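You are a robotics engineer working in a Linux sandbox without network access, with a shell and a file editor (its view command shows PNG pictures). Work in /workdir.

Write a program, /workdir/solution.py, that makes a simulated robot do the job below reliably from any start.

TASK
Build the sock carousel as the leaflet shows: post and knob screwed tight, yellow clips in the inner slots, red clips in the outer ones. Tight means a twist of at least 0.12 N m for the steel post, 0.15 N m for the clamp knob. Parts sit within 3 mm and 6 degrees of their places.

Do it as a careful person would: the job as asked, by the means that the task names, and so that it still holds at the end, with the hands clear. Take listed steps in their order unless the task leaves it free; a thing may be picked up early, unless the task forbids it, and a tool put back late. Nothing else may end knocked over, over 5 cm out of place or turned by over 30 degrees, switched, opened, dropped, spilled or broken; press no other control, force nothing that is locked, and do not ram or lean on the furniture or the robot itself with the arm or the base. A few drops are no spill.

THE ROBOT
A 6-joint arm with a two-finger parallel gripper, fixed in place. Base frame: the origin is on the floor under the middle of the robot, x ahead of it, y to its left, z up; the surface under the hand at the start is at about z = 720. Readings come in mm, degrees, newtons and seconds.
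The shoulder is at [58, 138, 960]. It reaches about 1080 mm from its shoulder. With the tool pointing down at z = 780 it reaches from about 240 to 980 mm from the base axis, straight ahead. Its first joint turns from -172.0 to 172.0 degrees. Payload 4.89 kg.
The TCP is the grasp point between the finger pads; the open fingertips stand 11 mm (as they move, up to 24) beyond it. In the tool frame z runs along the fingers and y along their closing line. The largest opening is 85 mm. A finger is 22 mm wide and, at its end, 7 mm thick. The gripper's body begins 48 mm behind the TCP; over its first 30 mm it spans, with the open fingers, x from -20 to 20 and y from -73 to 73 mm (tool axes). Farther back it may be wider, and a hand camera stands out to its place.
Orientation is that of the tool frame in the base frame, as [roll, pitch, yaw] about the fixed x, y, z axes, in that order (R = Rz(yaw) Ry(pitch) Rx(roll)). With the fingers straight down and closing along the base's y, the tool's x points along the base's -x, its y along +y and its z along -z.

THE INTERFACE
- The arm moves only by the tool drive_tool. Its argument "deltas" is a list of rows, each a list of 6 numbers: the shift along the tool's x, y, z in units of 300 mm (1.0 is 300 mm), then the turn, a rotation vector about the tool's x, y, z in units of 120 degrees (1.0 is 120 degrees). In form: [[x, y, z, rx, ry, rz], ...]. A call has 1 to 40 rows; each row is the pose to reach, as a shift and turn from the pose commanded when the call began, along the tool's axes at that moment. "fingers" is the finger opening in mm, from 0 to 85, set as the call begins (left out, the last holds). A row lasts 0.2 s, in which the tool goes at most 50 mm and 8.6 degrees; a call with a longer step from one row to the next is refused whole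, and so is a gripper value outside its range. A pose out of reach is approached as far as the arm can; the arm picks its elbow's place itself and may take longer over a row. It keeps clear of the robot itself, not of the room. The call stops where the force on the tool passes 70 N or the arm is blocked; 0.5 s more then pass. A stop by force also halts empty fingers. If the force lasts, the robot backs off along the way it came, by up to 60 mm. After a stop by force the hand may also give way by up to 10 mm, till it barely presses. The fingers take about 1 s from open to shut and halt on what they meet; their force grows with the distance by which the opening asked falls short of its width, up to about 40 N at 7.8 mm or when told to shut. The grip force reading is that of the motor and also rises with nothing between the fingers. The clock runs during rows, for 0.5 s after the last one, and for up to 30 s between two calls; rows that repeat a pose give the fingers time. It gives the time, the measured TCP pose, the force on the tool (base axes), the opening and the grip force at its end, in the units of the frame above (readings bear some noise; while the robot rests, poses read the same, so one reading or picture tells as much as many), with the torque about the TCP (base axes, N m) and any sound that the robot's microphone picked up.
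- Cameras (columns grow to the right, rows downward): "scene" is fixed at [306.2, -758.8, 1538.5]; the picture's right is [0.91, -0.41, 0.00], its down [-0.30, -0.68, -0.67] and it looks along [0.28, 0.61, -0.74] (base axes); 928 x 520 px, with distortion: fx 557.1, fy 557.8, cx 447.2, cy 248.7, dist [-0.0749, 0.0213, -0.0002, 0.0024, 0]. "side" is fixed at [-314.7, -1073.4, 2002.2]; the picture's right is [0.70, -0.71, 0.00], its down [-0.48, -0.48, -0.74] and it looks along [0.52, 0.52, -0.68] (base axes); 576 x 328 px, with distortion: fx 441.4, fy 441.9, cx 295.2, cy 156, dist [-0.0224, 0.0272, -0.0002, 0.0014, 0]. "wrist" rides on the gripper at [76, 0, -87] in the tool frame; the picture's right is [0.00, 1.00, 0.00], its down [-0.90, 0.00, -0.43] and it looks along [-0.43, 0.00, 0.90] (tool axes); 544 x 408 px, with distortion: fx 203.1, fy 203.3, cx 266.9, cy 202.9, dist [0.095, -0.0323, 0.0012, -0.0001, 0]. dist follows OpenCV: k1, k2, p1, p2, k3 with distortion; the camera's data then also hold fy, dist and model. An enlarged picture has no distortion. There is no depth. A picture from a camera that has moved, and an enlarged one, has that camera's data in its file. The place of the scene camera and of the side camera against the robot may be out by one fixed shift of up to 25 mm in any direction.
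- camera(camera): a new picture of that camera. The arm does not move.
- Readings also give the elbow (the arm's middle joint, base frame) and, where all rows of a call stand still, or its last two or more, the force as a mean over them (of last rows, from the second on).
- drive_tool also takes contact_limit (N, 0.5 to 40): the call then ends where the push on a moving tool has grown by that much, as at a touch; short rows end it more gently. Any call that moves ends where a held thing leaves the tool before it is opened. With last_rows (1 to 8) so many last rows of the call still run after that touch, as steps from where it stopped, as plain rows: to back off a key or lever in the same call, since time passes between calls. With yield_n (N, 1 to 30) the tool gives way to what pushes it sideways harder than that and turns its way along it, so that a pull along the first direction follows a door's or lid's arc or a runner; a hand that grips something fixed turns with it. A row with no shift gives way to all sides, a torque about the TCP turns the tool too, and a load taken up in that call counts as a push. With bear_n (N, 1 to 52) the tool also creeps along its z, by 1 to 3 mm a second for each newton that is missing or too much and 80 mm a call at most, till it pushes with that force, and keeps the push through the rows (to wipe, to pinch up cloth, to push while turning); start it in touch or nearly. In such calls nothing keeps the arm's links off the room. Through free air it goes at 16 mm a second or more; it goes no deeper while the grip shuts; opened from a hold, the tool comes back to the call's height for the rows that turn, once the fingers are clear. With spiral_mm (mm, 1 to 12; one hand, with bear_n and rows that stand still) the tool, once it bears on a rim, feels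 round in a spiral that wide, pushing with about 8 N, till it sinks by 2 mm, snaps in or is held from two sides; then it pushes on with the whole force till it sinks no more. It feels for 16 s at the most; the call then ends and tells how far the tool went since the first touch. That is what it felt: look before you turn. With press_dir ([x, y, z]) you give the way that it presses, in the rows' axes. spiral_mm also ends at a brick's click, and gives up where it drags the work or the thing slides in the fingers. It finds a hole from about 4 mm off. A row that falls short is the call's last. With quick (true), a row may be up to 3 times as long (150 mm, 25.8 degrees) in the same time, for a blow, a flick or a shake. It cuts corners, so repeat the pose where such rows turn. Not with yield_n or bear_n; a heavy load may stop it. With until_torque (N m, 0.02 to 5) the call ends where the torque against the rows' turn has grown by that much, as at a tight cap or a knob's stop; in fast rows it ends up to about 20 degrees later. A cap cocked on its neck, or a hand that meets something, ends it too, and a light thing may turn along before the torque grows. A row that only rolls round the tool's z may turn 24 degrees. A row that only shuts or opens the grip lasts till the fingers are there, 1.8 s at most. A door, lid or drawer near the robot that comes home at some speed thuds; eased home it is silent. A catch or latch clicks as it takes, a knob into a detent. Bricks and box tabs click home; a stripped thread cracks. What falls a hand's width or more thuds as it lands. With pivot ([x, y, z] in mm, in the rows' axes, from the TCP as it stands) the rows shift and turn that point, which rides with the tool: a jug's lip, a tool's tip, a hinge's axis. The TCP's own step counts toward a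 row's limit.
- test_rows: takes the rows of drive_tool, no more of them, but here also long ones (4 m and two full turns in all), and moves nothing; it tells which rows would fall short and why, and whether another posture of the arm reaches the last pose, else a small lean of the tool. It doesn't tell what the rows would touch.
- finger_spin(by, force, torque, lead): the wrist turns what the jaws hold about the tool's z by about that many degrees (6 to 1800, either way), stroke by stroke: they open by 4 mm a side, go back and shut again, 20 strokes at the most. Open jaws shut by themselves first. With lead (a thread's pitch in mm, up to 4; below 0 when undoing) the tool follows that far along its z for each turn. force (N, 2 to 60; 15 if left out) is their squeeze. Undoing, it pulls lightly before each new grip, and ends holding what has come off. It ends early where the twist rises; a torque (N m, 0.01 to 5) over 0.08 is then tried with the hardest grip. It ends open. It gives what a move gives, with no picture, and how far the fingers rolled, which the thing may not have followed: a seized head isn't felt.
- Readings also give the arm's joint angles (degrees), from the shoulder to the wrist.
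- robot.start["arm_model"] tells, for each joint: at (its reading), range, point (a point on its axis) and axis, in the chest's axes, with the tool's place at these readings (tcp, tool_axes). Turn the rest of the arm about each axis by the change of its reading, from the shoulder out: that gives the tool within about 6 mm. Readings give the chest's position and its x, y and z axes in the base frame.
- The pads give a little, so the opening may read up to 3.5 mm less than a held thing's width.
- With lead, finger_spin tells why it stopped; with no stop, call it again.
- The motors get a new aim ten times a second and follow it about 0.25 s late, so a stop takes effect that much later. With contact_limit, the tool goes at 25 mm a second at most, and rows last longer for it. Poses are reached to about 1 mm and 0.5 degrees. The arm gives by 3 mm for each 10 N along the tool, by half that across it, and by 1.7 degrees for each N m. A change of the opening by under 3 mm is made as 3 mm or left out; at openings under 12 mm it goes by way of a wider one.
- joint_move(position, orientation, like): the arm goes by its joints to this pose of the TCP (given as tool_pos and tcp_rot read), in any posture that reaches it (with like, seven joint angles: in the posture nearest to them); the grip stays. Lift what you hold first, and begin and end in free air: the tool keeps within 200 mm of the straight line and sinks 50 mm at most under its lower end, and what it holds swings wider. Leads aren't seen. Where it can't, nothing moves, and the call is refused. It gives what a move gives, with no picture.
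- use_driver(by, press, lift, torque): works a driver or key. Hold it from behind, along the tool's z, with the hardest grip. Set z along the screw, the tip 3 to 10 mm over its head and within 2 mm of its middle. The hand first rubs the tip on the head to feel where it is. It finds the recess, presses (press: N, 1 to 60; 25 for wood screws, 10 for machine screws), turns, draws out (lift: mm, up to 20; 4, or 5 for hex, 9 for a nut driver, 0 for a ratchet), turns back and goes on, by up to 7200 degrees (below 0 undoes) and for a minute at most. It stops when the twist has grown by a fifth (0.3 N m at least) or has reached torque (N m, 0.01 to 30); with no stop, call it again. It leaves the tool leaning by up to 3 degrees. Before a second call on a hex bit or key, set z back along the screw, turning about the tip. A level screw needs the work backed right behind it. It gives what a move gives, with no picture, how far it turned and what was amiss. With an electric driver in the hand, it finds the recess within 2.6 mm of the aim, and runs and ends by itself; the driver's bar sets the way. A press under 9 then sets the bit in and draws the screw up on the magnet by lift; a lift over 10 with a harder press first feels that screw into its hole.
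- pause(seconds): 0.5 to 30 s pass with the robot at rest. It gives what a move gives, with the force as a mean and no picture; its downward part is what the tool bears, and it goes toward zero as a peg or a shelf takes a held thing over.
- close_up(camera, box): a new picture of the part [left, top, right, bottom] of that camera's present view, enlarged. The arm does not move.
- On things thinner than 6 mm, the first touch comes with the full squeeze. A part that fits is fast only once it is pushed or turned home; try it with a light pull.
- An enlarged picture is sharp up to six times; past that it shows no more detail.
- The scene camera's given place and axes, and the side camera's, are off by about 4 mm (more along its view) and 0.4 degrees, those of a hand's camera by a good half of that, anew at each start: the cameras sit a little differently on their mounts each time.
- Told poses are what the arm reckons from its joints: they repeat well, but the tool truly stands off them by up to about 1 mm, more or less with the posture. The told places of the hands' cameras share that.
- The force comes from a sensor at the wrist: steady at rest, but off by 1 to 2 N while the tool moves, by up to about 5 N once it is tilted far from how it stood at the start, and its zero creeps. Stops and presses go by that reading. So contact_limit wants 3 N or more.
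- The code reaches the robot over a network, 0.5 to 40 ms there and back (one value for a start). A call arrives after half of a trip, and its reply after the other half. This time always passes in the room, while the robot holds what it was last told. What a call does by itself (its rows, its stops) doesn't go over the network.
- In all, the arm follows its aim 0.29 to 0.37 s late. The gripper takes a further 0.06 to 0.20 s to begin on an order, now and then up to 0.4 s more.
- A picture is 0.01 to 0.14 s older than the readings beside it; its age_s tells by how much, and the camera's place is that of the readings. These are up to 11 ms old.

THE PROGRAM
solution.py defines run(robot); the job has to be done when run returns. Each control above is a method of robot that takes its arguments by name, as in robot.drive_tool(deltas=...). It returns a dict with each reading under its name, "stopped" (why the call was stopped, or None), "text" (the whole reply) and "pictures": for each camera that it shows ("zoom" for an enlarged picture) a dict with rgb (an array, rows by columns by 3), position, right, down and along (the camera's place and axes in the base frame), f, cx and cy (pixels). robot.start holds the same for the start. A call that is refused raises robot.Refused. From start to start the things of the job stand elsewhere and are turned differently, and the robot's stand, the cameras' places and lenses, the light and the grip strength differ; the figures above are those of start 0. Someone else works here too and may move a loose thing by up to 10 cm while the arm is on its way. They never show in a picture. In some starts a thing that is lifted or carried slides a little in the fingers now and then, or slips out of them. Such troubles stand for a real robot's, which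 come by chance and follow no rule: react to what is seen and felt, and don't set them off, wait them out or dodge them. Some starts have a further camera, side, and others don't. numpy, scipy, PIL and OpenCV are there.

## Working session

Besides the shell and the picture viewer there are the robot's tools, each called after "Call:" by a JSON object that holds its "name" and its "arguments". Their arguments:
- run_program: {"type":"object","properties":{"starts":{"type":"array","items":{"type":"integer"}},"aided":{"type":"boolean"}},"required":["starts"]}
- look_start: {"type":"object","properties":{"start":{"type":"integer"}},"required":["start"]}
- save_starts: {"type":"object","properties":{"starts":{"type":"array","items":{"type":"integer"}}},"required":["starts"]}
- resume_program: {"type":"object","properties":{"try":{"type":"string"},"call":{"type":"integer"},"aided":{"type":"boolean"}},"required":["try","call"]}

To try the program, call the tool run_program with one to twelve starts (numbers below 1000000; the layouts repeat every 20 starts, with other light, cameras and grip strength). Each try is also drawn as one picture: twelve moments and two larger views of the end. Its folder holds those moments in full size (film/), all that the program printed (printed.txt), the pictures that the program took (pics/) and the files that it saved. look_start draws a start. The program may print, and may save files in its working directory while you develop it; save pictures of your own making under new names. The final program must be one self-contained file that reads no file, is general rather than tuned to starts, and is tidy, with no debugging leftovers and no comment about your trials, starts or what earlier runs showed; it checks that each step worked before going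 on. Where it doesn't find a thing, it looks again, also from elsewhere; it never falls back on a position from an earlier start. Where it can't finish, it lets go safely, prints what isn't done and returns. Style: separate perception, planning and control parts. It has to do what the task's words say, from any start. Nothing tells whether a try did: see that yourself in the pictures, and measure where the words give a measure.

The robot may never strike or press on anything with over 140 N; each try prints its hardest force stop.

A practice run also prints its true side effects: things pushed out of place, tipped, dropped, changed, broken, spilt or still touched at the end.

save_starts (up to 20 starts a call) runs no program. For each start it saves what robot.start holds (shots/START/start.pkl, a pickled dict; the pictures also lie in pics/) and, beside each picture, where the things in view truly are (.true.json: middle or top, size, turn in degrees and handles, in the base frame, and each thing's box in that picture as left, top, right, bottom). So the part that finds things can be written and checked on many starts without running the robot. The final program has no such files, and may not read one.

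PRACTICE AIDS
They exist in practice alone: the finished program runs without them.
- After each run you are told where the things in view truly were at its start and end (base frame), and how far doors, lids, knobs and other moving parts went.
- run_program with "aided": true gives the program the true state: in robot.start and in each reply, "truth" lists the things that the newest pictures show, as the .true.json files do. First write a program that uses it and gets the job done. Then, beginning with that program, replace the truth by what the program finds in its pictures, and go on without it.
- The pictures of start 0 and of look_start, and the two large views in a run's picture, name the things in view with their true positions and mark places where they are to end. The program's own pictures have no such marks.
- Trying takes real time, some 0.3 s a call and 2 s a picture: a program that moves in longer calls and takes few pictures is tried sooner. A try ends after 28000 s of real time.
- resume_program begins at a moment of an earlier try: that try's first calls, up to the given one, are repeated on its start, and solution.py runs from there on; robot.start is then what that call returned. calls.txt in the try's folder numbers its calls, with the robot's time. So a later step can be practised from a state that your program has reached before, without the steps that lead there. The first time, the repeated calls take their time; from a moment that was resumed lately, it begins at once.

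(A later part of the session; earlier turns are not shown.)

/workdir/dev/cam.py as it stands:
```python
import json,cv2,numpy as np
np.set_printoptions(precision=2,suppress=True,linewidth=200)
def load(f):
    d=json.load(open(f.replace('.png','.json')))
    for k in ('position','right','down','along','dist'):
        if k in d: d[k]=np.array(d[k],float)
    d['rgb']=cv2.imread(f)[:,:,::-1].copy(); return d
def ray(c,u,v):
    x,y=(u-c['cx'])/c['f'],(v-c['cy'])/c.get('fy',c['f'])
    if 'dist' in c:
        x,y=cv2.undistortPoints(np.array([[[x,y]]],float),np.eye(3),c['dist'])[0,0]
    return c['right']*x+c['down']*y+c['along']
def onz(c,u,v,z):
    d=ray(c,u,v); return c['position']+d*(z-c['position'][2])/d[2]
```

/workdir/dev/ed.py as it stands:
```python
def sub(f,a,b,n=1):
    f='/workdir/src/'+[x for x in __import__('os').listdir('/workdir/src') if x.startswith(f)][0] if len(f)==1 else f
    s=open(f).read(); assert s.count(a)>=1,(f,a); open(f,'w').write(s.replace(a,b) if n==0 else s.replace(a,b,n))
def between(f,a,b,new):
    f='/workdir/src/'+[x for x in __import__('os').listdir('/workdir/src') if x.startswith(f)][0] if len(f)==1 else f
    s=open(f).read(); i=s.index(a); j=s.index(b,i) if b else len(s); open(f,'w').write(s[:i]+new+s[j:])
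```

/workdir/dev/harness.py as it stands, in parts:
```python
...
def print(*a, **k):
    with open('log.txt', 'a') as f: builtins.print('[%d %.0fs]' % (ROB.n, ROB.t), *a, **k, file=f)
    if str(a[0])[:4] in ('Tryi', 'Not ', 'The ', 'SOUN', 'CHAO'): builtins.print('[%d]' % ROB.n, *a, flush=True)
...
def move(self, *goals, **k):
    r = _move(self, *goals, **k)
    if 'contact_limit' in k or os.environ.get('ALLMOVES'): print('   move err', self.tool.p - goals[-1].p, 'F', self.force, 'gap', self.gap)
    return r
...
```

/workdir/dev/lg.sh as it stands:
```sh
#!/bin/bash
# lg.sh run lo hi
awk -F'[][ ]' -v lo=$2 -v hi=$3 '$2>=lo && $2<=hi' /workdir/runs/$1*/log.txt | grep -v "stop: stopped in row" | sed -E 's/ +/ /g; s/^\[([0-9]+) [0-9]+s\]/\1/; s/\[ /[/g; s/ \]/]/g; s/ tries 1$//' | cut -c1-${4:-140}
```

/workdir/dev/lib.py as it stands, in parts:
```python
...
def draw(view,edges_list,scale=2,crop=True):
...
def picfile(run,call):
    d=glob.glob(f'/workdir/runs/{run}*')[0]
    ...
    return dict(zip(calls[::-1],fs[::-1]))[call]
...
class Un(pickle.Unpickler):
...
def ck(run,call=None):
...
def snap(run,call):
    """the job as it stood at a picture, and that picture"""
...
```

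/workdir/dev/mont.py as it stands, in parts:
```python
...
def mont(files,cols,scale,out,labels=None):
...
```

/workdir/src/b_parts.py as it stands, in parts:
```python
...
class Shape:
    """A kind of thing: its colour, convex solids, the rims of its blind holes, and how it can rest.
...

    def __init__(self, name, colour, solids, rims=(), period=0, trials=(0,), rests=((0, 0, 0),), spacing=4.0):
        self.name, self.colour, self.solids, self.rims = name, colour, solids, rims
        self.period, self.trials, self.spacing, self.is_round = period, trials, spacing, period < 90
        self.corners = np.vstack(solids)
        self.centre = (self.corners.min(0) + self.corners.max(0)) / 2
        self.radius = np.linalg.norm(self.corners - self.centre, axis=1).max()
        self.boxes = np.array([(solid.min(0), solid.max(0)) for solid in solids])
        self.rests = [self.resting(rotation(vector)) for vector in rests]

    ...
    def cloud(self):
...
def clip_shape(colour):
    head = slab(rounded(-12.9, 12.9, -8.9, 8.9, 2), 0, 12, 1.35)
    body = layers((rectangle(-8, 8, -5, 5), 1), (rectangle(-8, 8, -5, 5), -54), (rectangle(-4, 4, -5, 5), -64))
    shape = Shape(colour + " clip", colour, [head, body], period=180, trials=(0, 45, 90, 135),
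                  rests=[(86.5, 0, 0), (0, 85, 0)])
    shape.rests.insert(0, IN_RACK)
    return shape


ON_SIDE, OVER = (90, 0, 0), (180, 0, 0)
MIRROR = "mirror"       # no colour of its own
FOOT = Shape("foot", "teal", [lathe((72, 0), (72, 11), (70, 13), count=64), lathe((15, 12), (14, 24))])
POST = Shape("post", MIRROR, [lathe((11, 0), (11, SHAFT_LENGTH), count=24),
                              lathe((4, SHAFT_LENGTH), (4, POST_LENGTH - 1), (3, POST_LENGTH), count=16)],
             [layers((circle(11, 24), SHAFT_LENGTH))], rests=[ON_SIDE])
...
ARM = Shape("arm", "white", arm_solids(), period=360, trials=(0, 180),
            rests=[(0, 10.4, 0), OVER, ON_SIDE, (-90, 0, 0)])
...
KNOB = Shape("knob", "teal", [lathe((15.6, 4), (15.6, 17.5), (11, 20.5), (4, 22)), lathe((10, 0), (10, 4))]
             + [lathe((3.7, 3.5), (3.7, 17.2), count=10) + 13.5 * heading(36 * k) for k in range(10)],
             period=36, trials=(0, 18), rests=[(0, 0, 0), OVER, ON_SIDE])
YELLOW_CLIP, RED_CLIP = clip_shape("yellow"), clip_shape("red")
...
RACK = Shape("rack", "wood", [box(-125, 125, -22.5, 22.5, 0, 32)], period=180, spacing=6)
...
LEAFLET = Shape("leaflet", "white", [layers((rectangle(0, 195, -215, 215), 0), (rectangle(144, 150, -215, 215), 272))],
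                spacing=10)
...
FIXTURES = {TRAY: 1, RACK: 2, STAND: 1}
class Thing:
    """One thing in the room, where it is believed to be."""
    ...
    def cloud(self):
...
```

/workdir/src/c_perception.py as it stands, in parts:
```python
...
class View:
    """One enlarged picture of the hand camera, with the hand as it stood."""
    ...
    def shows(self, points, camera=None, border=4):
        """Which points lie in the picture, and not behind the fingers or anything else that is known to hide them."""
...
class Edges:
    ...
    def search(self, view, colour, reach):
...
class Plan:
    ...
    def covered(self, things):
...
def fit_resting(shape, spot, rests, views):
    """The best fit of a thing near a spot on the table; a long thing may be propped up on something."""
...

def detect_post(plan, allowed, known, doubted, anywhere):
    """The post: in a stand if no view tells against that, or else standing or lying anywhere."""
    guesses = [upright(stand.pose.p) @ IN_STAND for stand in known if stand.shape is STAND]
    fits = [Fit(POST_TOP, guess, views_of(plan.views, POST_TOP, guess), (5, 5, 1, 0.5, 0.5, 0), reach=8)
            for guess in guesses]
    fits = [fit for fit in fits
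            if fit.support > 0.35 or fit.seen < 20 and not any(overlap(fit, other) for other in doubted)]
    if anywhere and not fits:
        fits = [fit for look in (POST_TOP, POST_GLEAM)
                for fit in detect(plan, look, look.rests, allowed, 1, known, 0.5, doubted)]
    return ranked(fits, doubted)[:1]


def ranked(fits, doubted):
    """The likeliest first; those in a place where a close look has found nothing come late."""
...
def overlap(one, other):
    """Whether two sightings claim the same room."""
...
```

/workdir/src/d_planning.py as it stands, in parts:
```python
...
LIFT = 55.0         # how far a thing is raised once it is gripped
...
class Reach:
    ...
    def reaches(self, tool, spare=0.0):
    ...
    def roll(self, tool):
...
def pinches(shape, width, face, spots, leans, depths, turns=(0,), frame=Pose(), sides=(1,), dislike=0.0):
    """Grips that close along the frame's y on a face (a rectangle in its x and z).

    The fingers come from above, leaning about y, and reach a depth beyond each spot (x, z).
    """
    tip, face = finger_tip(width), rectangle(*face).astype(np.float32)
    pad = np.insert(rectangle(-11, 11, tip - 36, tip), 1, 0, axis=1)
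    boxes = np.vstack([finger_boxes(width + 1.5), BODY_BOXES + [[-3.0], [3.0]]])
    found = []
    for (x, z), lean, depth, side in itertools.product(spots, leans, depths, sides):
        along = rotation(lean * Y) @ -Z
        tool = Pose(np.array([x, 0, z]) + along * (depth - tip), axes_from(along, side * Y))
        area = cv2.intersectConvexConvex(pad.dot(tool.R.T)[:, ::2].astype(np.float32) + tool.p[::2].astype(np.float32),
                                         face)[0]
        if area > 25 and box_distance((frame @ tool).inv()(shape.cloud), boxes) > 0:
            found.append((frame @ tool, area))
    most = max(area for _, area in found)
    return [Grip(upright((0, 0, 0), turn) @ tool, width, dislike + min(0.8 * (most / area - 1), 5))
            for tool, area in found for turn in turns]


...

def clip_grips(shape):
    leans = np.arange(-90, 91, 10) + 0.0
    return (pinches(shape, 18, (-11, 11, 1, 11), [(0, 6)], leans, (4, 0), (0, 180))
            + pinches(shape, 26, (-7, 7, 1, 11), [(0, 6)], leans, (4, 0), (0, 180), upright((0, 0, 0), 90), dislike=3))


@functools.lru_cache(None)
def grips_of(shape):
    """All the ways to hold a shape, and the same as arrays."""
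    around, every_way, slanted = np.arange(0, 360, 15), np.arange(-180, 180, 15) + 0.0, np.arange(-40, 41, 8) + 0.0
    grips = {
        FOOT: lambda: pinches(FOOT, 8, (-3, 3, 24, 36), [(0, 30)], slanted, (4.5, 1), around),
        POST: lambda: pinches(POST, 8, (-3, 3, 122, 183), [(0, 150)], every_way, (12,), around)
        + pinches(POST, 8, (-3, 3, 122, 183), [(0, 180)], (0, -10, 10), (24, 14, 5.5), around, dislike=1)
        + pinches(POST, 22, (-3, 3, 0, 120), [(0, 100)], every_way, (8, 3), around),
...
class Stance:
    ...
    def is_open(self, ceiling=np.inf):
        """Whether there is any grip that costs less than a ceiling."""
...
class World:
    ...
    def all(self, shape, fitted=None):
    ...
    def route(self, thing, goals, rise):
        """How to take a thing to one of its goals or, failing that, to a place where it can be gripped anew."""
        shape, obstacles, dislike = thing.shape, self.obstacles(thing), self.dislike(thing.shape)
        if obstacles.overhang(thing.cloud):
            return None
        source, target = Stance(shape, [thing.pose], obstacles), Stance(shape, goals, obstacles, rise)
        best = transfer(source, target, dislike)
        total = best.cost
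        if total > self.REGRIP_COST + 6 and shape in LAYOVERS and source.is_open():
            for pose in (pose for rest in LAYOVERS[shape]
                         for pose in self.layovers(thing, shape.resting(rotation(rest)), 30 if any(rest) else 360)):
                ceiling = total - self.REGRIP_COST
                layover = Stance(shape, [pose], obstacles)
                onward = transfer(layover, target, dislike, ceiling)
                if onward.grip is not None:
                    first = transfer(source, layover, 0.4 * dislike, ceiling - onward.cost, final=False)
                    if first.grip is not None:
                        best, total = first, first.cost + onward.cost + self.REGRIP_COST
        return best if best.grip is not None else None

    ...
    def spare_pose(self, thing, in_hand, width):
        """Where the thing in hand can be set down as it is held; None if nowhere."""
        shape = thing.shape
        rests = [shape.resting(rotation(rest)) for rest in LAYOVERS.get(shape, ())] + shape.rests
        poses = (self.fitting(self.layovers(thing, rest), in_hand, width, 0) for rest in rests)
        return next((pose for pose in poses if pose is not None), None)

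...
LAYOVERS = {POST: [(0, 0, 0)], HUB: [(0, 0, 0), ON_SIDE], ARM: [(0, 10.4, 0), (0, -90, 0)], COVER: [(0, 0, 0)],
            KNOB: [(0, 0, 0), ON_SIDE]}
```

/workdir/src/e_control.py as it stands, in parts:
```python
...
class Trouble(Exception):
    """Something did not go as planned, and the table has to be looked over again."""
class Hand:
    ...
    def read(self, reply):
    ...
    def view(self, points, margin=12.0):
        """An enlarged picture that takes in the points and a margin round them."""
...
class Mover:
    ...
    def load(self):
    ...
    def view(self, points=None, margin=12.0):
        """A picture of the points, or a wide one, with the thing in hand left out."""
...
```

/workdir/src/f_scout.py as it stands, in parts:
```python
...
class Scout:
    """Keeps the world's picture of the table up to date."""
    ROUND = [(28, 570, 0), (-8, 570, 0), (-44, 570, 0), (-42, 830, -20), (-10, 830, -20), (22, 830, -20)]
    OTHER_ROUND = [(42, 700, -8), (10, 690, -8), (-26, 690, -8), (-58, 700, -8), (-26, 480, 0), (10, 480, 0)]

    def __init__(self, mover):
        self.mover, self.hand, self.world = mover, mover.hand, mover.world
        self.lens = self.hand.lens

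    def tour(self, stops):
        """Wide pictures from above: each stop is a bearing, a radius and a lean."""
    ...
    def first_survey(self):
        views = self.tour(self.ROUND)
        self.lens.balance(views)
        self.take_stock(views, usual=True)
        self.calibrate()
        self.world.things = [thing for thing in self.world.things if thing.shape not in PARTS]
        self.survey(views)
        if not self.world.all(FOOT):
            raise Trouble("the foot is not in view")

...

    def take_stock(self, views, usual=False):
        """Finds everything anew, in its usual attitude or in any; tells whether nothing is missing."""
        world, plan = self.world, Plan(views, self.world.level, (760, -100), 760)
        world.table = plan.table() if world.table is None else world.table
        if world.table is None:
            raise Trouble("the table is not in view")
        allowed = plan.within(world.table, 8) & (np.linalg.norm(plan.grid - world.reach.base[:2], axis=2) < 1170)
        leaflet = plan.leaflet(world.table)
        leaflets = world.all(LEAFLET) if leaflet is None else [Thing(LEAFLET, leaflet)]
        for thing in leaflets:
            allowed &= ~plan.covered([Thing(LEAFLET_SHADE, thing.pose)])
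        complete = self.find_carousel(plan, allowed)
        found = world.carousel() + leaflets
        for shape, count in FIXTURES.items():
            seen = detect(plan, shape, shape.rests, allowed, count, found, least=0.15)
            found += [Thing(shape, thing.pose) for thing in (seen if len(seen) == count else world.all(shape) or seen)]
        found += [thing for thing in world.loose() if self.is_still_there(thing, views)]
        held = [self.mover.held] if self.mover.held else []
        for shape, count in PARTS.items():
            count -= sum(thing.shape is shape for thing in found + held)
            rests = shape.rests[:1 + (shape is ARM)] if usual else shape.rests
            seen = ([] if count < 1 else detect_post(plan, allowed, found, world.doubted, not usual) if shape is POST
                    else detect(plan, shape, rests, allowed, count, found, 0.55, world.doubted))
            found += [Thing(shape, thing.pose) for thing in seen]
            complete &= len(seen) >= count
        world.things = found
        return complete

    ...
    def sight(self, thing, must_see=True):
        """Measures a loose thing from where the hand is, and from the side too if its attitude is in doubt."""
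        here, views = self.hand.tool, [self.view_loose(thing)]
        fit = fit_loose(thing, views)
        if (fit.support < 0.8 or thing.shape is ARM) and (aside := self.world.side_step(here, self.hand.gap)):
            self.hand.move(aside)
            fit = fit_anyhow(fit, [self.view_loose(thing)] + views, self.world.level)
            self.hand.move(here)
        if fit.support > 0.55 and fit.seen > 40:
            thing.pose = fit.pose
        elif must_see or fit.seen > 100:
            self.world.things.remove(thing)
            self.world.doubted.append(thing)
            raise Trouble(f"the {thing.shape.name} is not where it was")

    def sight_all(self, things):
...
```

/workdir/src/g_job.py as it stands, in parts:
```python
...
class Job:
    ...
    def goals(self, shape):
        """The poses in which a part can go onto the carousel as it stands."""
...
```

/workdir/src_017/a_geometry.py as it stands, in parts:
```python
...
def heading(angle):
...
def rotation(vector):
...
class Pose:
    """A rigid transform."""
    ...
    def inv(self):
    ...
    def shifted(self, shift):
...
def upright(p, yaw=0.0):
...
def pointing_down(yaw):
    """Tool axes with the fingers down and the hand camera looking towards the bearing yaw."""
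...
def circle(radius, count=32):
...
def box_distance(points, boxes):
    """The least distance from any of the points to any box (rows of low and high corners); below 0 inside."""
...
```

```bash
cd /workdir && dev/lg.sh 020_start50 235 330 | head -90
```

```text
235 WAIT shifted [62.36 -12.68 25.] lean 12
237 held arm sup 0.97 n335 shift [-0. 0.1 -0.1] turn [0.2 -0. 0.1]
237 fitted hub sup 0.95 n65 shift [1.9 -0.4 -0.] turn [0.3 0.9 1.8]
239 move err [0.43 -0.21 1.75] F [-0.8 0.7 0.3] gap 24.0
241 held arm sup 0.97 n334 shift [-0.1 0.3 0.1] turn [-0. -0.3 -0.]
244 fitted arm sup 0.99 n312 shift [-0.6 1.2 -5.3] turn [-3.2 -2.1 0.4]
244 STEP fit the arm
244 route arm [946.3 186.8 754.2] yaw -165.9 tilt 11.4 cost 4.4 at [32. 0. 11.] lean 6/7 j6 -12/-39 open 38 0.0s
246 loose arm sup 0.97 n337 shift [-2.4 -0. 1.9] turn [-0.3 0.9 -0.3]
248 anyhow arm sup 0.98 n668 shift [-0. 0.3 -0.1] turn [1. 0.2 0.2] tries 17
250 move err [-0.67 0.55 -0.46] F [-0.5 -0.1 0.5] gap 38.8
253 Trying again, since the arm has left the fingers.
265 find_turn True -0.7
265 stock True {'arm': 3, 'cover': 1, 'knob': 1, 'yellow clip': 5, 'red clip': 5} 5.1s level 719.1
265 new arm [953. 174.4 753.9] yaw -172.1 tilt 11.5
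265 route arm [953. 174.4 753.9] yaw -172.1 tilt 11.5 cost 4.4 at [32. 0. 11.] lean 6/7 j6 -6/-38 open 38 0.0s
267 loose arm sup 0.98 n342 shift [-2.9 0.4 2.3] turn [0. 1. -0.3]
269 anyhow arm sup 0.99 n671 shift [0.1 0.3 -0.2] turn [1.1 0.2 0.2] tries 17
271 move err [0. 0.17 -0.2] F [-0.4 0. 0.7] gap 38.4
274 held arm sup 0.94 n335 shift [0.3 -0.5 -0.1] turn [-0.2 -0.3 0.]
274 WAIT shifted [6.13 39.84 5.] lean 8
276 held arm sup 0.94 n342 shift [0.3 0.3 -2.8] turn [0.8 -4. -0.6]
276 fitted hub sup 0.87 n49 shift [-0.1 1.3 -0.] turn [-0.8 -0. 1.8]
278 move err [-0.23 -0.05 3.71] F [-0.9 -0.7 -0.7] gap 24.0
280 held arm sup 0.95 n334 shift [0.2 0.1 -0.] turn [-0.2 -0.5 -0.]
283 fitted arm sup 0.97 n369 shift [-0.1 -0.6 -1.8] turn [0.7 -3.2 0.1]
283 STEP fit the arm
283 route arm [660.2 237.1 769.8] yaw 116.4 tilt 16.9 cost 2.9 at [31. 0. 16.] lean 12/4 j6 -98/-71 open 38 0.1s
285 loose arm sup 0.95 n313 shift [-1.4 -1.4 1.6] turn [-1.4 1.5 -0.9]
287 anyhow arm sup 0.96 n566 shift [-0.4 0.2 -0.5] turn [-0.4 0.8 -0.3] tries 17
289 move err [-0.33 -0.6 0.22] F [-0.1 0. 1.2] gap 38.8
292 Trying again, since the arm has left the fingers.
304 find_turn True -0.7
304 stock True {'arm': 2, 'cover': 1, 'knob': 1, 'yellow clip': 5, 'red clip': 5} 5.1s level 719.1
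304 new arm [662.6 249.1 769.4] yaw 92.8 tilt 15.6
304 route arm [662.6 249.1 769.4] yaw 92.8 tilt 15.6 cost 1.8 at [31. 0. 16.] lean 11/4 j6 -75/-71 open 38 0.1s
306 loose arm sup 0.97 n313 shift [0.8 -0.9 -2.2] turn [0.6 0.2 0.4]
308 anyhow arm sup 0.98 n572 shift [-0.1 0.2 -0.5] turn [0.2 0.3 -0.1] tries 17
310 move err [0.1 -0.06 0.51] F [0.3 -0.2 1.1] gap 38.4
313 held arm sup 0.94 n181 shift [0.3 -0.6 -0.5] turn [-0.7 -0.1 0.2]
315 held arm sup 0.98 n140 shift [0.2 -0.2 0.7] turn [0.2 -0.2 0.]
315 fitted hub sup 0.66 n89 shift [0.5 0.8 0.] turn [-0.3 0.2 -1.2] tries 6
317 move err [1.3 0.32 29.49] F [-0.9 0.8 1.6] gap 24.0
321 held arm sup 0.98 n139 shift [0.3 -0. -0.6] turn [-0.4 0.3 0.]
321 UNSEEN hub sup 0.61 n87 shift [0.2 0.9 0.1] turn [-0.3 0. -1.1] tries 7
321 Trying again, since the hub is not where it was.
323 held arm sup 0.97 n185 shift [0.6 0.3 0.1] turn [0.2 -0.1 -0.]
325 move err [0.49 0.34 3.] F [-0.1 0.6 0.3] gap 24.0
```

```bash
cd /workdir && dev/lg.sh 020_start55 130 210 | head -80
```

```text
131 loose arm sup 0.95 n303 shift [2.1 -0. -6.6] turn [1.4 -0.4 0.7]
133 anyhow arm sup 0.99 n547 shift [0.1 0.8 -2.5] turn [1.1 0. -0.] tries 17
134 route arm [605.5 -69.5 756.4] yaw 82.1 tilt 10.2 cost 0.9 at [32. 0. 11.] lean 5/5 j6 -98/-70 open 38 0.0s
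136 loose arm sup 0.97 n308 shift [0.2 -0.6 1.7] turn [-0.8 -0.2 0.1]
138 anyhow arm sup 0.99 n556 shift [0. 0.6 -1.7] turn [0.8 0.1 -0.1] tries 17
140 move err [0.14 -0. 0.02] F [0.4 0.5 0.1] gap 38.7
143 held arm sup 0.97 n165 shift [-0.4 -0.2 -0.5] turn [-0.5 -0. 0.1]
145 Trying again, since the arm has left the fingers.
157 find_turn True 0.7
157 stock False {'arm': 3, 'knob': 1, 'yellow clip': 5, 'red clip': 5, 'cover': 1} 4.6s level 719.2
157 find_turn True 1.7
157 stock True {'arm': 4, 'knob': 1, 'yellow clip': 5, 'red clip': 5, 'cover': 1} 5.6s level 719.2
157 new arm [626.6 -138.9 730.9] yaw 83.2 tilt 90.3
157 route arm [626.6 -138.9 730.9] yaw 83.2 tilt 90.3 cost 12.0 at [44. 19. -5.] lean 28/60 j6 85/-17 open 24 VIA [591. 0.6 724.2] yaw -60.0
159 loose arm sup 0.96 n365 shift [0.1 1.4 -0.] turn [-1.5 -2.1 -0.6]
161 anyhow arm sup 0.91 n641 shift [-0.1 -0.9 -2.1] turn [-1. -0.3 0.] tries 17
163 move err [0.69 0.08 0.28] F [-0.9 0.1 -0.7] gap 23.7
166 held arm sup 0.98 n257 shift [-0.3 0.4 -0.6] turn [0.2 -0.1 -0.1]
168 held arm sup 0.91 n261 shift [0.3 1.8 -0.2] turn [0.3 -0.1 0.2]
170 move err [0.65 -0.49 5.11] F [-1. 2. -0.8] gap 9.9
173 route arm [591.7 0.2 726.9] yaw -86.1 tilt 89.8 cost 11.7 at [51. 0. 6.] lean 30/60 j6 53/142 open 38 0.0s
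175 loose arm sup 0.94 n277 shift [-1.7 1.8 -1.9] turn [-1.8 -1. -0.]
177 anyhow arm sup 0.95 n490 shift [0.4 -0.8 -0.6] turn [0.6 0.3 -0.] tries 17
179 move err [-0.12 -0.1 -0.43] F [-0.1 0. -1.5] gap 38.0
182 held arm sup 0.85 n88 shift [0.8 -0.5 0.5] turn [0.3 0.4 0.]
182 WAIT shifted [-68.03 -16.49 15.] lean 59
184 held arm sup 0.82 n79 shift [-0.9 0.7 -0.1] turn [-0.2 0.8 0.1]
184 fitted hub sup 0.95 n68 shift [0.5 0.7 0.1] turn [0.5 0.7 -3.2]
186 move err [-1.21 -0.26 2.66] F [-0.3 -1.3 -2.3] gap 23.9
188 held arm sup 0.94 n58 shift [0.3 0.5 -1.6] turn [0.2 -1.1 -0.2]
191 fitted arm sup 0.99 n292 shift [-1.6 -0.1 -1.6] turn [1.3 -2. -0.6]
191 STEP fit the arm
191 route arm [876.2 221.2 720.2] yaw -167.3 tilt 175.2 cost 14.0 at [48. 0. -31.] lean 34/60 j6 -7/-17 open 38 VIA [599.4 -9. 724.2] yaw 30
193 loose arm sup 0.90 n292 shift [-0.9 1.3 10.1] turn [0.2 8.2 -1.9] tries 3
195 anyhow arm sup 0.82 n581 shift [0.3 -0.1 -0.3] turn [1. -0. -0.1] tries 17
196 route arm [873.6 220.5 720.4] yaw -169.2 tilt 176.5 cost 10.4 at [46. 0. -28.] lean 27/60 j6 -5/-17 open 38 VIA [599.4 -9. 724.2] yaw 30
198 loose arm sup 0.97 n313 shift [-0.3 0.2 0.5] turn [-0.6 0.3 0.1]
200 anyhow arm sup 0.88 n619 shift [0.2 -0.1 -0.3] turn [0.6 -0.3 -0.1] tries 17
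202 move err [-0.42 -0.38 4.39] F [0.4 -0.4 -0.5] gap 38.7
204 Trying again, since the fingers did not get hold of the arm.
```

```bash
cd /workdir && cat dev/ed.py && cat > /tmp/e1.py <<'EOF'
exec(open('dev/ed.py').read())
between('d','def clip_grips(shape):','@functools.lru_cache(None)','''def clip_grips(shape):
    """Grips on the head: from above, and slanted ones that clear both the table under a lying clip and the arm."""
    grips = []
    for width, half, turn, dislike in ((18, 12.9, 0, 0), (26, 8.9, 90, 3)):
        face, frame = (2 - half, half - 2, 1, 11), upright((0, 0, 0), turn)
        grips += pinches(shape, width, face, [(0, 6)], np.arange(-40, 41, 10), (4, 0), (0, 180), frame, dislike=dislike)
        for lean, spare in itertools.product(range(40, 91, 5), (2, 3.5)):
            cos, sin, _ = heading(lean)
            grips += pinches(shape, width, face, [(half - spare - 11 * cos, 1.3 + 11 * sin)], [-lean], [0], (0, 180),
                             frame, (1, -1), dislike + 4 - spare / 2)
    return grips


''')
sub('d','most = max(area for _, area in found)','most = max((area for _, area in found), default=0)')
EOF
python3 /tmp/e1.py && cat > /tmp/t.py <<'EOF'
exec(open('/workdir/dev/lib.py').read())
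job,v=snap('020_start61',501)
w=job.world
print(len(grips_of(RED_CLIP)[0]))
clip=w.all(RED_CLIP,fitted=False)[0]
def show(r):
    if r is None: print(None); return
    a,b=clip.pose@r.grip.tool,r.goal@r.grip.tool
    print('cost %.1f w %d'%(r.cost,r.grip.width),r.grip.tool.p.round(1),'lean %.0f/%.0f j6 %.0f/%.0f'%(180-a.tilt,180-b.tilt,w.reach.roll(a),w.reach.roll(b)),r.opening,r.final)
show(w.route(clip,job.goals(RED_CLIP),64))
p=clip.pose.p
for rest in RED_CLIP.rests[1:]:
  for yaw in range(0,360,30):
    clip.pose=upright((p[0],p[1],w.level),yaw)@rest
    print(yaw,end=' ');show(w.route(clip,job.goals(RED_CLIP),64))
EOF
python3 /tmp/t.py
```

```text
def sub(f,a,b,n=1):
    f='/workdir/src/'+[x for x in __import__('os').listdir('/workdir/src') if x.startswith(f)][0] if len(f)==1 else f
    s=open(f).read(); assert s.count(a)>=1,(f,a); open(f,'w').write(s.replace(a,b) if n==0 else s.replace(a,b,n))
def between(f,a,b,new):
    f='/workdir/src/'+[x for x in __import__('os').listdir('/workdir/src') if x.startswith(f)][0] if len(f)==1 else f
    s=open(f).read(); i=s.index(a); j=s.index(b,i) if b else len(s); open(f,'w').write(s[:i]+new+s[j:])
236
cost 22.2 w 26 [ 0.  20.6 24.1] lean 31/55 j6 2/-72 40 True
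0 cost 18.3 w 26 [ 0.  17.  26.8] lean 46/40 j6 44/-72 40 True
30 cost 20.1 w 26 [ 0.  17.9 26.1] lean 42/45 j6 25/-72 40 True
60 cost 23.4 w 26 [ 0.  20.6 24.1] lean 31/55 j6 8/-72 40 True
90 cost 24.1 w 26 [ 0.  20.6 24.1] lean 32/55 j6 -12/-72 40 True
120 cost 20.0 w 26 [ 0.  20.6 24.1] lean 31/55 j6 145/108 40 True
150 cost 18.5 w 26 [ 0.  17.  26.8] lean 46/40 j6 -52/-72 40 True
180 cost 18.3 w 26 [ 0.  20.6 24.1] lean 32/55 j6 86/108 40 True
210 cost 18.0 w 26 [ 0.  20.6 24.1] lean 31/55 j6 49/108 40 True
240 cost 17.9 w 26 [ 0.  20.6 24.1] lean 31/55 j6 13/108 40 True
270 cost 17.9 w 26 [ 0.  20.6 24.1] lean 32/55 j6 -22/108 40 True
300 cost 18.1 w 26 [ 0.  20.6 24.1] lean 31/55 j6 -58/108 40 True
330 cost 18.3 w 26 [ 0.  20.6 24.1] lean 31/55 j6 -95/108 40 True
0 None
30 cost 17.8 w 18 [-16.4   0.   25.4] lean 35/50 j6 147/-156 32 True
60 cost 11.8 w 18 [-12.2   0.   27.1] lean 55/30 j6 -45/28 32 True
90 cost 15.0 w 18 [-16.4   0.   25.4] lean 35/50 j6 87/-156 32 True
120 cost 12.8 w 18 [-12.2   0.   27.1] lean 55/30 j6 -135/28 32 True
150 cost 14.6 w 18 [-16.4   0.   25.4] lean 35/50 j6 13/-156 32 True
180 cost 14.1 w 18 [-12.2   0.   27.1] lean 55/30 j6 162/28 32 True
210 cost 12.8 w 18 [-12.2   0.   27.1] lean 55/30 j6 122/28 32 True
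240 cost 12.5 w 18 [-12.2   0.   27.1] lean 55/30 j6 71/28 32 True
270 cost 11.5 w 18 [-12.2   0.   27.1] lean 55/30 j6 38/28 32 True
300 cost 17.0 w 18 [-16.4   0.   25.4] lean 35/50 j6 -152/-156 32 True
330 None
```

```bash
cd /workdir && cat > /tmp/e1.py <<'EOF'
exec(open('dev/ed.py').read())
sub('d','''            KNOB: [(0, 0, 0), ON_SIDE]}''','''            KNOB: [(0, 0, 0), ON_SIDE], YELLOW_CLIP: CLIP_RESTS, RED_CLIP: CLIP_RESTS}''')
sub('b','''    shape = Shape(colour + " clip", colour, [head, body], period=180, trials=(0, 45, 90, 135),
                  rests=[(86.5, 0, 0), (0, 85, 0)])''','''    shape = Shape(colour + " clip", colour, [head, body], period=180, trials=(0, 45, 90, 135), rests=CLIP_RESTS)''')
sub('b','''ON_SIDE, OVER = (90, 0, 0), (180, 0, 0)
''','''ON_SIDE, OVER, CLIP_RESTS = (90, 0, 0), (180, 0, 0), [(86.5, 0, 0), (0, 85, 0)]
''')
sub('d','if total > self.REGRIP_COST + 6 and shape in LAYOVERS and source.is_open():','if total > self.REGRIP_COST + 6 and source.is_open():')
sub('d','LAYOVERS.get(shape, ())','LAYOVERS[shape]')
sub('g','''                world.things.remove(thing)
                self.hand.move(self.hand.tool.shifted(LIFT * Z), step=20)''','''                world.things.remove(thing)
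                if thing.shape is POST:
                    world.doubted.append(Thing(POST, thing.pose))
                self.hand.move(self.hand.tool.shifted(LIFT * Z), step=20)''')
EOF
python3 /tmp/e1.py; python3 /tmp/t.py | tail -12; dev/lg.sh 020_start61 400 444
```

```text
0 cost 2.3 w 18 [-15.9   0.   14.4] lean 0/0 j6 -17/16 32 False
30 cost 17.8 w 18 [-16.4   0.   25.4] lean 35/50 j6 147/-156 32 True
60 cost 11.8 w 18 [-12.2   0.   27.1] lean 55/30 j6 -45/28 32 True
90 cost 15.0 w 18 [-16.4   0.   25.4] lean 35/50 j6 87/-156 32 True
120 cost 12.8 w 18 [-12.2   0.   27.1] lean 55/30 j6 -135/28 32 True
150 cost 14.6 w 18 [-16.4   0.   25.4] lean 35/50 j6 13/-156 32 True
180 cost 14.1 w 18 [-12.2   0.   27.1] lean 55/30 j6 162/28 32 True
210 cost 12.8 w 18 [-12.2   0.   27.1] lean 55/30 j6 122/28 32 True
240 cost 12.5 w 18 [-12.2   0.   27.1] lean 55/30 j6 71/28 32 True
270 cost 11.5 w 18 [-12.2   0.   27.1] lean 55/30 j6 38/28 32 True
300 cost 17.0 w 18 [-16.4   0.   25.4] lean 35/50 j6 -152/-156 32 True
330 cost 2.3 w 18 [-15.9   0.   14.4] lean 0/0 j6 11/16 32 False
401 loose red clip sup 0.96 n122 shift [0.1 1. 0.1] turn [-0. 0. 0.6]
402 move err [-0.18 0.1 -0.02] F [-0.9 0.4 0.8] gap 32.7
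405 held red clip sup 0.95 n112 shift [-0.5 -0.3 -0.3] turn [0.2 -0.4 -0.]
406 SOUND heard: thud
407 Trying again, since the red clip has left the fingers.
419 find_turn True 0.3
419 stock True {'red clip': 2} 5.3s level 719.2
419 new red clip [755.6 -107.1 789.2] yaw 126.9 tilt 0.0
419 route red clip [755.6 -107.1 789.2] yaw 126.9 tilt 0.0 None 0.0s
419 route red clip [597. -430. 789.2] yaw -81.9 tilt 0.0 cost 1.2 at [0. 0. 26.] lean 0/0 j6 32/67 open 32 0.1s
421 loose red clip sup 0.97 n120 shift [0.2 0.8 -0.2] turn [-0.1 0. 0.3]
422 move err [0.79 -0.62 0.74] F [-1.1 -0.1 0.2] gap 32.3
425 held red clip sup 0.93 n130 shift [-0.2 1.5 -0.7] turn [0.3 -0.5 -0.3]
427 held red clip sup 0.92 n99 shift [-0.7 -0.9 0.1] turn [-0.1 0.1 -0.1]
427 fitted arm sup 0.99 n211 shift [0.1 -0.1 -0.1] turn [0. -0. -0.]
429 move err [0.24 0.06 0.65] F [-0.8 0.2 2.1] gap 17.9
432 fitted red clip sup 0.97 n104 shift [0.7 -0.1 -1.2] turn [-0.4 -0.2 0.2]
432 STEP fit the red clip
432 route red clip [755.6 -107.1 789.2] yaw 126.9 tilt 0.0 None 0.0s
432 route red clip [755.6 -107.1 789.2] yaw 126.9 tilt 0.0 None 0.0s
432 CARRY [764.43 -13.93 719.93] -> [615. 60. 719.24] over 0 knob
434 fitted knob sup 0.86 n183 shift [-0.1 0. 0.7] turn [0. 0. 1.6]
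435 move err [-0.24 0.09 0.48] F [-0.4 0.8 -0.3] gap 46.7
439 move err [0.3 -0.2 16.2] F [-0.8 -0.6 -17.4] gap 31.2
444 find_turn True 4.7
444 carried to [614.61 59.46 719.93]
444 route red clip [755.6 -107.1 789.2] yaw 126.9 tilt 0.0 cost 1.0 at [0. 0. 26.] lean 0/0 j6 33/4 open 32 0.1s
```

```bash
cd /workdir && cat >> dev/lib.py <<'EOF'
def survey_views(run,lo,hi):
    """job at the first picture in lo..hi and all the pictures in that range"""
    d=glob.glob(f'/workdir/runs/{run}*')[0]
    calls=[int(l.split()[0]) for l in open(d+'/calls.txt') if 'close_up' in l]; calls=[c for c in calls if lo<=c<=hi]
    job=snap(run,calls[0])[0]; views=[]
    for c in calls:
        v=snap(run,c)[1]; v.lens=job.hand.lens; views.append(v)
    return job,views
EOF
cat > /tmp/t2.py <<'EOF'
exec(open('/workdir/dev/lib.py').read())
job,views=survey_views('020_start61',408,419)
_d=detect
def detect(plan,shape,*a,**k):
    r=_d(plan,shape,*a,**k)
    print(shape.name,[(f.pose.p.round(),round(f.pose.tilt),round(f.support,2),f.seen,len(f.views)) for f in r]); 
    if shape is RED_CLIP and r: mont([draw(v,[e],4) for f in r for v,e in zip(f.views,f.found)]+[np.clip(v.smooth,0,255).astype(np.uint8)[:,:,::-1] for v in r[0].views],'/tmp/v/a.png',4)
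    return r
print(job.scout.take_stock(views,usual=True))
EOF
cat dev/mont.py; python3 /tmp/t2.py
```

```text
import sys,cv2,numpy as np
def mont(files,cols,scale,out,labels=None):
    ims=[cv2.imread(f) if isinstance(f,str) else f for f in files]
    ims=[cv2.resize(i,None,fx=scale,fy=scale,interpolation=cv2.INTER_AREA if scale<1 else cv2.INTER_CUBIC) for i in ims]
    h=max(i.shape[0] for i in ims);w=max(i.shape[1] for i in ims)
    rows=(len(ims)+cols-1)//cols
    M=np.zeros((rows*h,cols*w,3),np.uint8)
    for k,i in enumerate(ims):
        M[k//cols*h:k//cols*h+i.shape[0],k%cols*w:k%cols*w+i.shape[1]]=i
        if labels: cv2.putText(M,str(labels[k]),(k%cols*w+5,k//cols*h+20),0,0.7,(255,0,255),2)
    cv2.imwrite(out,M)
if __name__=='__main__':
    mont(sys.argv[4:],int(sys.argv[2]),float(sys.argv[3]),sys.argv[1],[f.split('/')[-1][:-4] for f in sys.argv[4:]])
foot [(array([765., -14., 719.]), 0, np.float64(0.42), 132, 2)]
tray [(array([714., 188., 719.]), 1, np.float64(0.94), 225, 2)]
rack [(array([ 791., -289.,  719.]), 0, np.float64(0.64), 187, 2), (array([ 799., -399.,  720.]), 0, np.float64(0.45), 213, 2)]
stand [(array([ 890., -425.,  720.]), 0, np.float64(0.56), 116, 2)]
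red clip [(array([ 756., -107.,  789.]), 0, np.float64(0.68), 21, 1)]Traceback (most recent call last):
  File "/tmp/t2.py", line 9, in <module>
    print(job.scout.take_stock(views,usual=True))
          ~~~~~~~~~~~~~~~~~~~~^^^^^^^^^^^^^^^^^^
  File "<string>", line 1501, in take_stock
  File "/tmp/t2.py", line 7, in detect
    if shape is RED_CLIP and r: mont([draw(v,[e],4) for f in r for v,e in zip(f.views,f.found)]+[np.clip(v.smooth,0,255).astype(np.uint8)[:,:,::-1] for v in r[0].views],'/tmp/v/a.png',4)
                                ~~~~^^^^^^^^^^^^^^^^^^^^^^^^^^^^^^^^^^^^^^^^^^^^^^^^^^^^^^^^^^^^^^^^^^^^^^^^^^^^^^^^^^^^^^^^^^^^^^^^^^^^^^^^^^^^^^^^^^^^^^^^^^^^^^^^^^^^^^^^^^^^^^^^^^^^^^
TypeError: mont() missing 1 required positional argument: 'out'
```

```bash
cd /workdir && cat > /tmp/t2.py <<'EOF'
exec(open('/workdir/dev/lib.py').read())
job,views=survey_views('020_start61',408,419)
print([(t.shape.name,t.pose.p.round(),round(t.pose.yaw)) for t in job.world.things if t.shape in FIXTURES])
_d=detect; F=[]
def detect(plan,shape,*a,**k):
    r=_d(plan,shape,*a,**k); F.extend(r)
    print(shape.name,[(f.pose.p.round(),round(f.pose.yaw),round(f.support,2),f.seen,len(f.views)) for f in r]); 
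    return r
print(job.scout.take_stock(views,usual=True))
mont([draw(v,[e for f in F for w,e in zip(f.views,f.found) if w is v],1,False) for v in views],3,0.9,'/tmp/v/a.png')
EOF
python3 /tmp/t2.py
```

```text
[('tray', array([714., 188., 718.]), 162), ('rack', array([ 790., -289.,  719.]), 172), ('rack', array([ 630., -424.,  720.]), 9), ('stand', array([ 889., -424.,  720.]), 86)]
foot [(array([765., -14., 719.]), 0, np.float64(0.42), 132, 2)]
tray [(array([714., 188., 719.]), 162, np.float64(0.94), 225, 2)]
rack [(array([ 791., -289.,  719.]), 172, np.float64(0.64), 187, 2), (array([ 799., -399.,  720.]), 9, np.float64(0.45), 213, 2)]
stand [(array([ 890., -425.,  720.]), 84, np.float64(0.56), 116, 2)]
red clip [(array([ 756., -107.,  789.]), 127, np.float64(0.68), 21, 1)]
True
```

View /tmp/v/a.png

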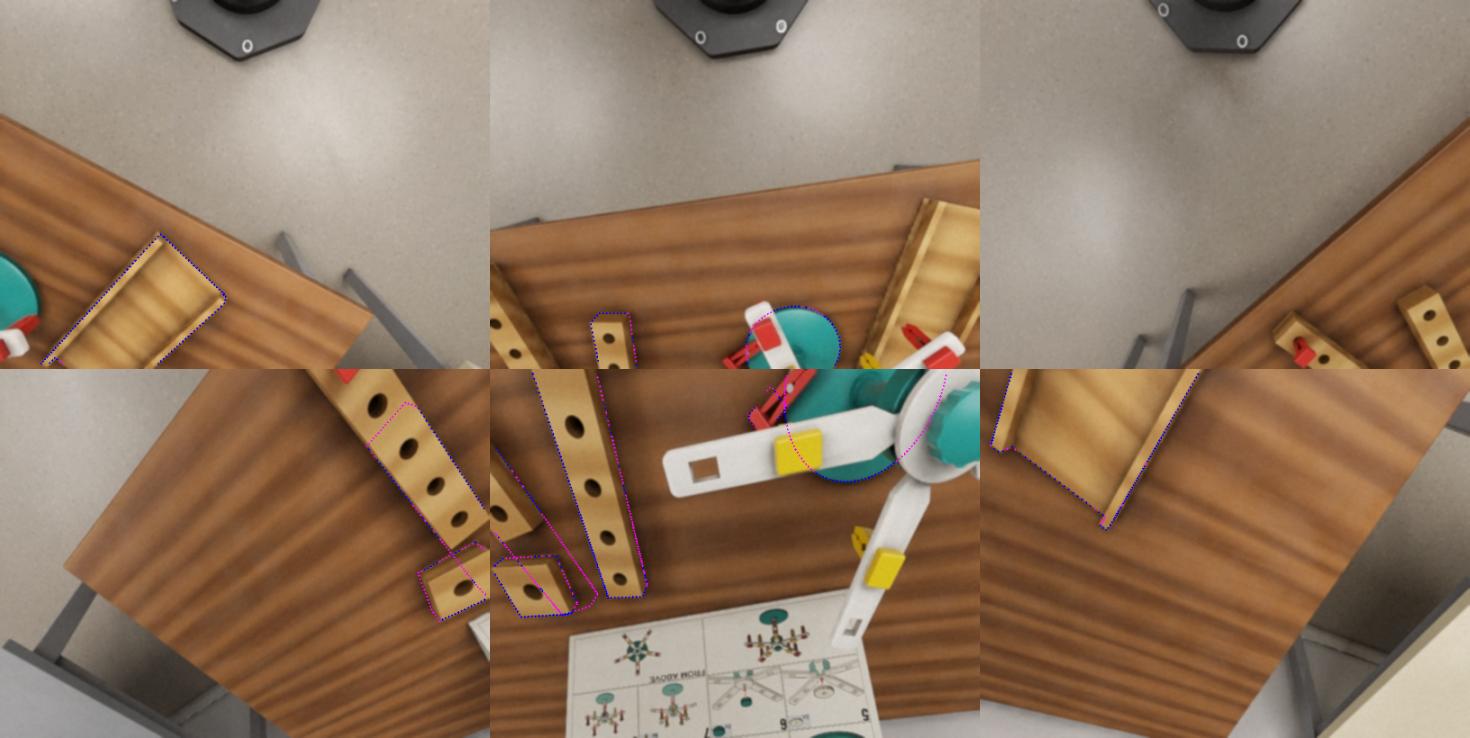

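```bash
cd /workdir && cat > /tmp/t3.py <<'EOF'
exec(open('/workdir/dev/lib.py').read())
import re
seen={}
for d in sorted(glob.glob('/workdir/runs/0[12][089]_start*')):
    s=int(re.search(r'start(\d+)',d).group(1))
    fs=sorted(glob.glob(d+'/ck*.pkl'))
    if len(fs)<2: continue
    try: job=Un(open(fs[1],'rb')).load()
    except Exception as e: continue
    seen[s%20]=(d,job)
for k,(d,job) in sorted(seen.items()):
    w=job.world; P=np.array([t.middle for t in w.things if t.shape is not LEAFLET]); r=np.hypot(*P[:,:2].T); b=np.degrees(np.arctan2(P[:,1],P[:,0]))
    T=w.table
    print(k,d[-14:],'r %.0f..%.0f b %.0f..%.0f'%(r.min(),r.max(),b.min(),b.max()),'table x',T[:,0].min().round(),T[:,0].max().round(),'y',T[:,1].min().round(),T[:,1].max().round(),'base',w.reach.base.round(),'leaflet',[t.pose.p.round()[:2] for t in w.all(LEAFLET)])
EOF
python3 /tmp/t3.py
```

```text
0 uns/018_start0 r 421..896 b -48..27 table x 328.0 1075.0 y -800.0 500.0 base [ 60.  -0. 960.] leaflet [array([ 837., -189.])]
1 ns/020_start61 r 665..1027 b -36..28 table x 520.0 1280.0 y -805.0 498.0 base [ 60.  -0. 960.] leaflet [array([ 978., -226.])]
2 ns/019_start42 r 468..937 b -42..24 table x 378.0 1125.0 y -798.0 500.0 base [ 60.   0. 960.] leaflet [array([ 909., -133.])]
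3 uns/018_start3 r 505..961 b -35..29 table x 428.0 1175.0 y -750.0 550.0 base [ 60.   0. 960.] leaflet [array([ 917., -141.])]
4 uns/018_start4 r 563..925 b -35..27 table x 475.0 1225.0 y -748.0 550.0 base [ 60.  -0. 960.] leaflet [array([ 897., -197.])]
5 ns/019_start45 r 630..1058 b -38..14 table x 522.0 1270.0 y -798.0 500.0 base [ 60.   0. 960.] leaflet [array([1068.,  -39.])]
6 uns/018_start6 r 598..1000 b -40..16 table x 520.0 1270.0 y -845.0 448.0 base [ 60.   0. 960.] leaflet [array([1033., -217.])]
7 ns/020_start67 r 392..843 b -50..15 table x 325.0 1072.0 y -850.0 448.0 base [ 60.  -0. 960.] leaflet [array([ 854., -202.])]
8 uns/018_start8 r 450..867 b -41..28 table x 380.0 1128.0 y -752.0 550.0 base [ 60.  -0. 960.] leaflet [array([899., -56.])]
9 ns/019_start49 r 581..998 b -42..25 table x 472.0 1225.0 y -850.0 448.0 base [ 60.  -0. 960.] leaflet [array([ 944., -168.])]
10 ns/020_start50 r 469..899 b -41..36 table x 378.0 1130.0 y -750.0 550.0 base [ 60.   0. 960.] leaflet [array([ 894., -209.])]
11 ns/020_start51 r 629..1112 b -40..12 table x 522.0 1275.0 y -848.0 452.0 base [ 60.  -0. 960.] leaflet [array([1034., -288.])]
12 ns/020_start52 r 480..946 b -37..25 table x 428.0 1175.0 y -748.0 550.0 base [ 60.   0. 960.] leaflet [array([917., -25.])]
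13 ns/020_start53 r 544..1000 b -38..15 table x 475.0 1225.0 y -798.0 502.0 base [ 60.   0. 960.] leaflet [array([ 982., -157.])]
14 ns/020_start54 r 485..908 b -47..19 table x 428.0 1178.0 y -802.0 498.0 base [ 60.  -0. 960.] leaflet [array([ 946., -154.])]
15 ns/020_start55 r 487..876 b -42..27 table x 428.0 1172.0 y -798.0 498.0 base [ 60.   0. 960.] leaflet [array([ 961., -179.])]
17 ns/010_start17 r 511..938 b -35..28 table x 430.0 1175.0 y -750.0 550.0 base [ 60.   0. 960.] leaflet [array([910., -14.])]
18 ns/019_start58 r 564..1109 b -36..17 table x 520.0 1278.0 y -802.0 495.0 base [ 60.  -0. 960.] leaflet [array([ 987., -231.])]
```

```bash
cd /workdir && cat > /tmp/e1.py <<'EOF'
exec(open('dev/ed.py').read())
between('f','    ROUND = [','    def __init__','''    ROUND = [(28, 570, 0), (-8, 570, 0), (-44, 570, 0), (-54, 700, -8), (-24, 690, -8), (6, 690, -8), (36, 700, -8),
             (22, 830, -20), (-10, 830, -20), (-42, 830, -20)]
    OTHER_ROUND = [(-58, 790, -20), (-26, 790, -20), (6, 790, -20), (38, 790, -20), (46, 560, 0), (10, 480, 0),
                   (-26, 480, 0), (-62, 560, 0)]

''')
between('f','        self.survey(views)\n','    def take_stock','''        if not self.take_stock(views, usual=True):
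            self.survey(views)
        if not self.world.all(FOOT):
            raise Trouble("the foot is not in view")

    def survey(self, views=None):
        """Looks the whole table over, and once more from elsewhere if something is missing."""
        views = views or self.tour(self.ROUND)
        if not self.take_stock(views):
            self.take_stock(views + self.tour(self.OTHER_ROUND))

''')
sub('f','''            seen = detect(plan, shape, shape.rests, allowed, count, found, least=0.15)
''','''            seen = detect(plan, shape, shape.rests, allowed, count, found, 0.15, former=world.all(shape))
''')
between('c','def detect(plan','def detect_post','''def detect(plan, shape, rests, allowed, count, known=(), least=0.45, doubted=(), former=()):
    """Up to count fits of different things of one shape, none of them where a known thing of that colour is."""
    taken = [thing for thing in known if thing.shape.colour == shape.colour.replace("grey", "white")]
    racks = [thing for thing in known if thing.shape is RACK]
    spots = [(spot, rests if shape is ARM else [rest]) for rest in (rests[:1] if shape is ARM else rests)
             for spot in plan.spots(shape, rest, allowed & ~plan.covered(taken), count + 3)]
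    fits = [fit_resting(shape, *spot, plan.views) for spot in spots + [(thing.pose, [Pose()]) for thing in former]]
    for fit in fits:
        if fit.floor > -np.inf and not any(box_distance(rack.pose.inv()(fit.cloud), RACK.boxes) < 0 for rack in racks):
            fit.support -= 0.2
    chosen = []
    for fit in ranked(fits, doubted):
        in_view = max(view.shows(fit.cloud[::5]).mean() for view in fit.views) > 0.5
        if in_view and fit.support > least and not any(overlap(fit, other) for other in chosen + taken):
            chosen.append(fit)
    return chosen[:count]


''')
EOF
python3 /tmp/e1.py; python3 /tmp/t2.py
cat > /tmp/t4.py <<'EOF'
exec(open('/workdir/dev/lib.py').read())
job=ck('020_start61'); w=job.world
v0=snap('020_start61',409)[1]
pic=load(picfile('020_start61',409))
ims=[]
for stops in (Scout.ROUND,Scout.OTHER_ROUND):
  for h in (0,80,190):
    g=np.stack(np.meshgrid(np.arange(1300,250,-4.),np.arange(600,-900,-4.),indexing='ij'),-1); P=np.dstack([g,np.full(g.shape[:2],720.+h)]).reshape(-1,3); n=np.zeros(len(P))
    for turn,radius,lean in stops:
        tool=Pose(radius*heading(turn)+1090*Z,pointing_down(turn)@rotation(lean*Y))
        assert w.reach.reaches(tool,4),(turn,radius)
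        v=View(pic,job.hand.lens,tool,85); v.told=tool@v0.tool.inv()@v0.told
        n+=v.shows(P,border=15)
    im=cv2.applyColorMap(np.uint8(np.minimum(n,4)*63).reshape(g.shape[:2]),cv2.COLORMAP_VIRIDIS)
    for x in (325,525,1075): im[int((1300-x)/4)]=255
    for y in (500,-800): im[:,int((600-y)/4)]=255
    cv2.circle(im,(150,310),int(1080/4),(0,0,255),1)
    ims.append(im)
mont(ims,3,1,'/tmp/v/a.png')
EOF
python3 /tmp/t4.py
```

```text
[('tray', array([714., 188., 718.]), 162), ('rack', array([ 790., -289.,  719.]), 172), ('rack', array([ 630., -424.,  720.]), 9), ('stand', array([ 889., -424.,  720.]), 86)]
foot [(array([765., -14., 719.]), 0, np.float64(0.42), 132, 2)]
tray [(array([714., 188., 719.]), 162, np.float64(0.94), 225, 2)]
rack [(array([ 791., -289.,  719.]), 172, np.float64(0.64), 187, 2), (array([ 631., -424.,  720.]), 9, np.float64(0.6), 174, 2)]
stand [(array([ 890., -425.,  720.]), 84, np.float64(0.56), 116, 2)]
red clip []
False
```

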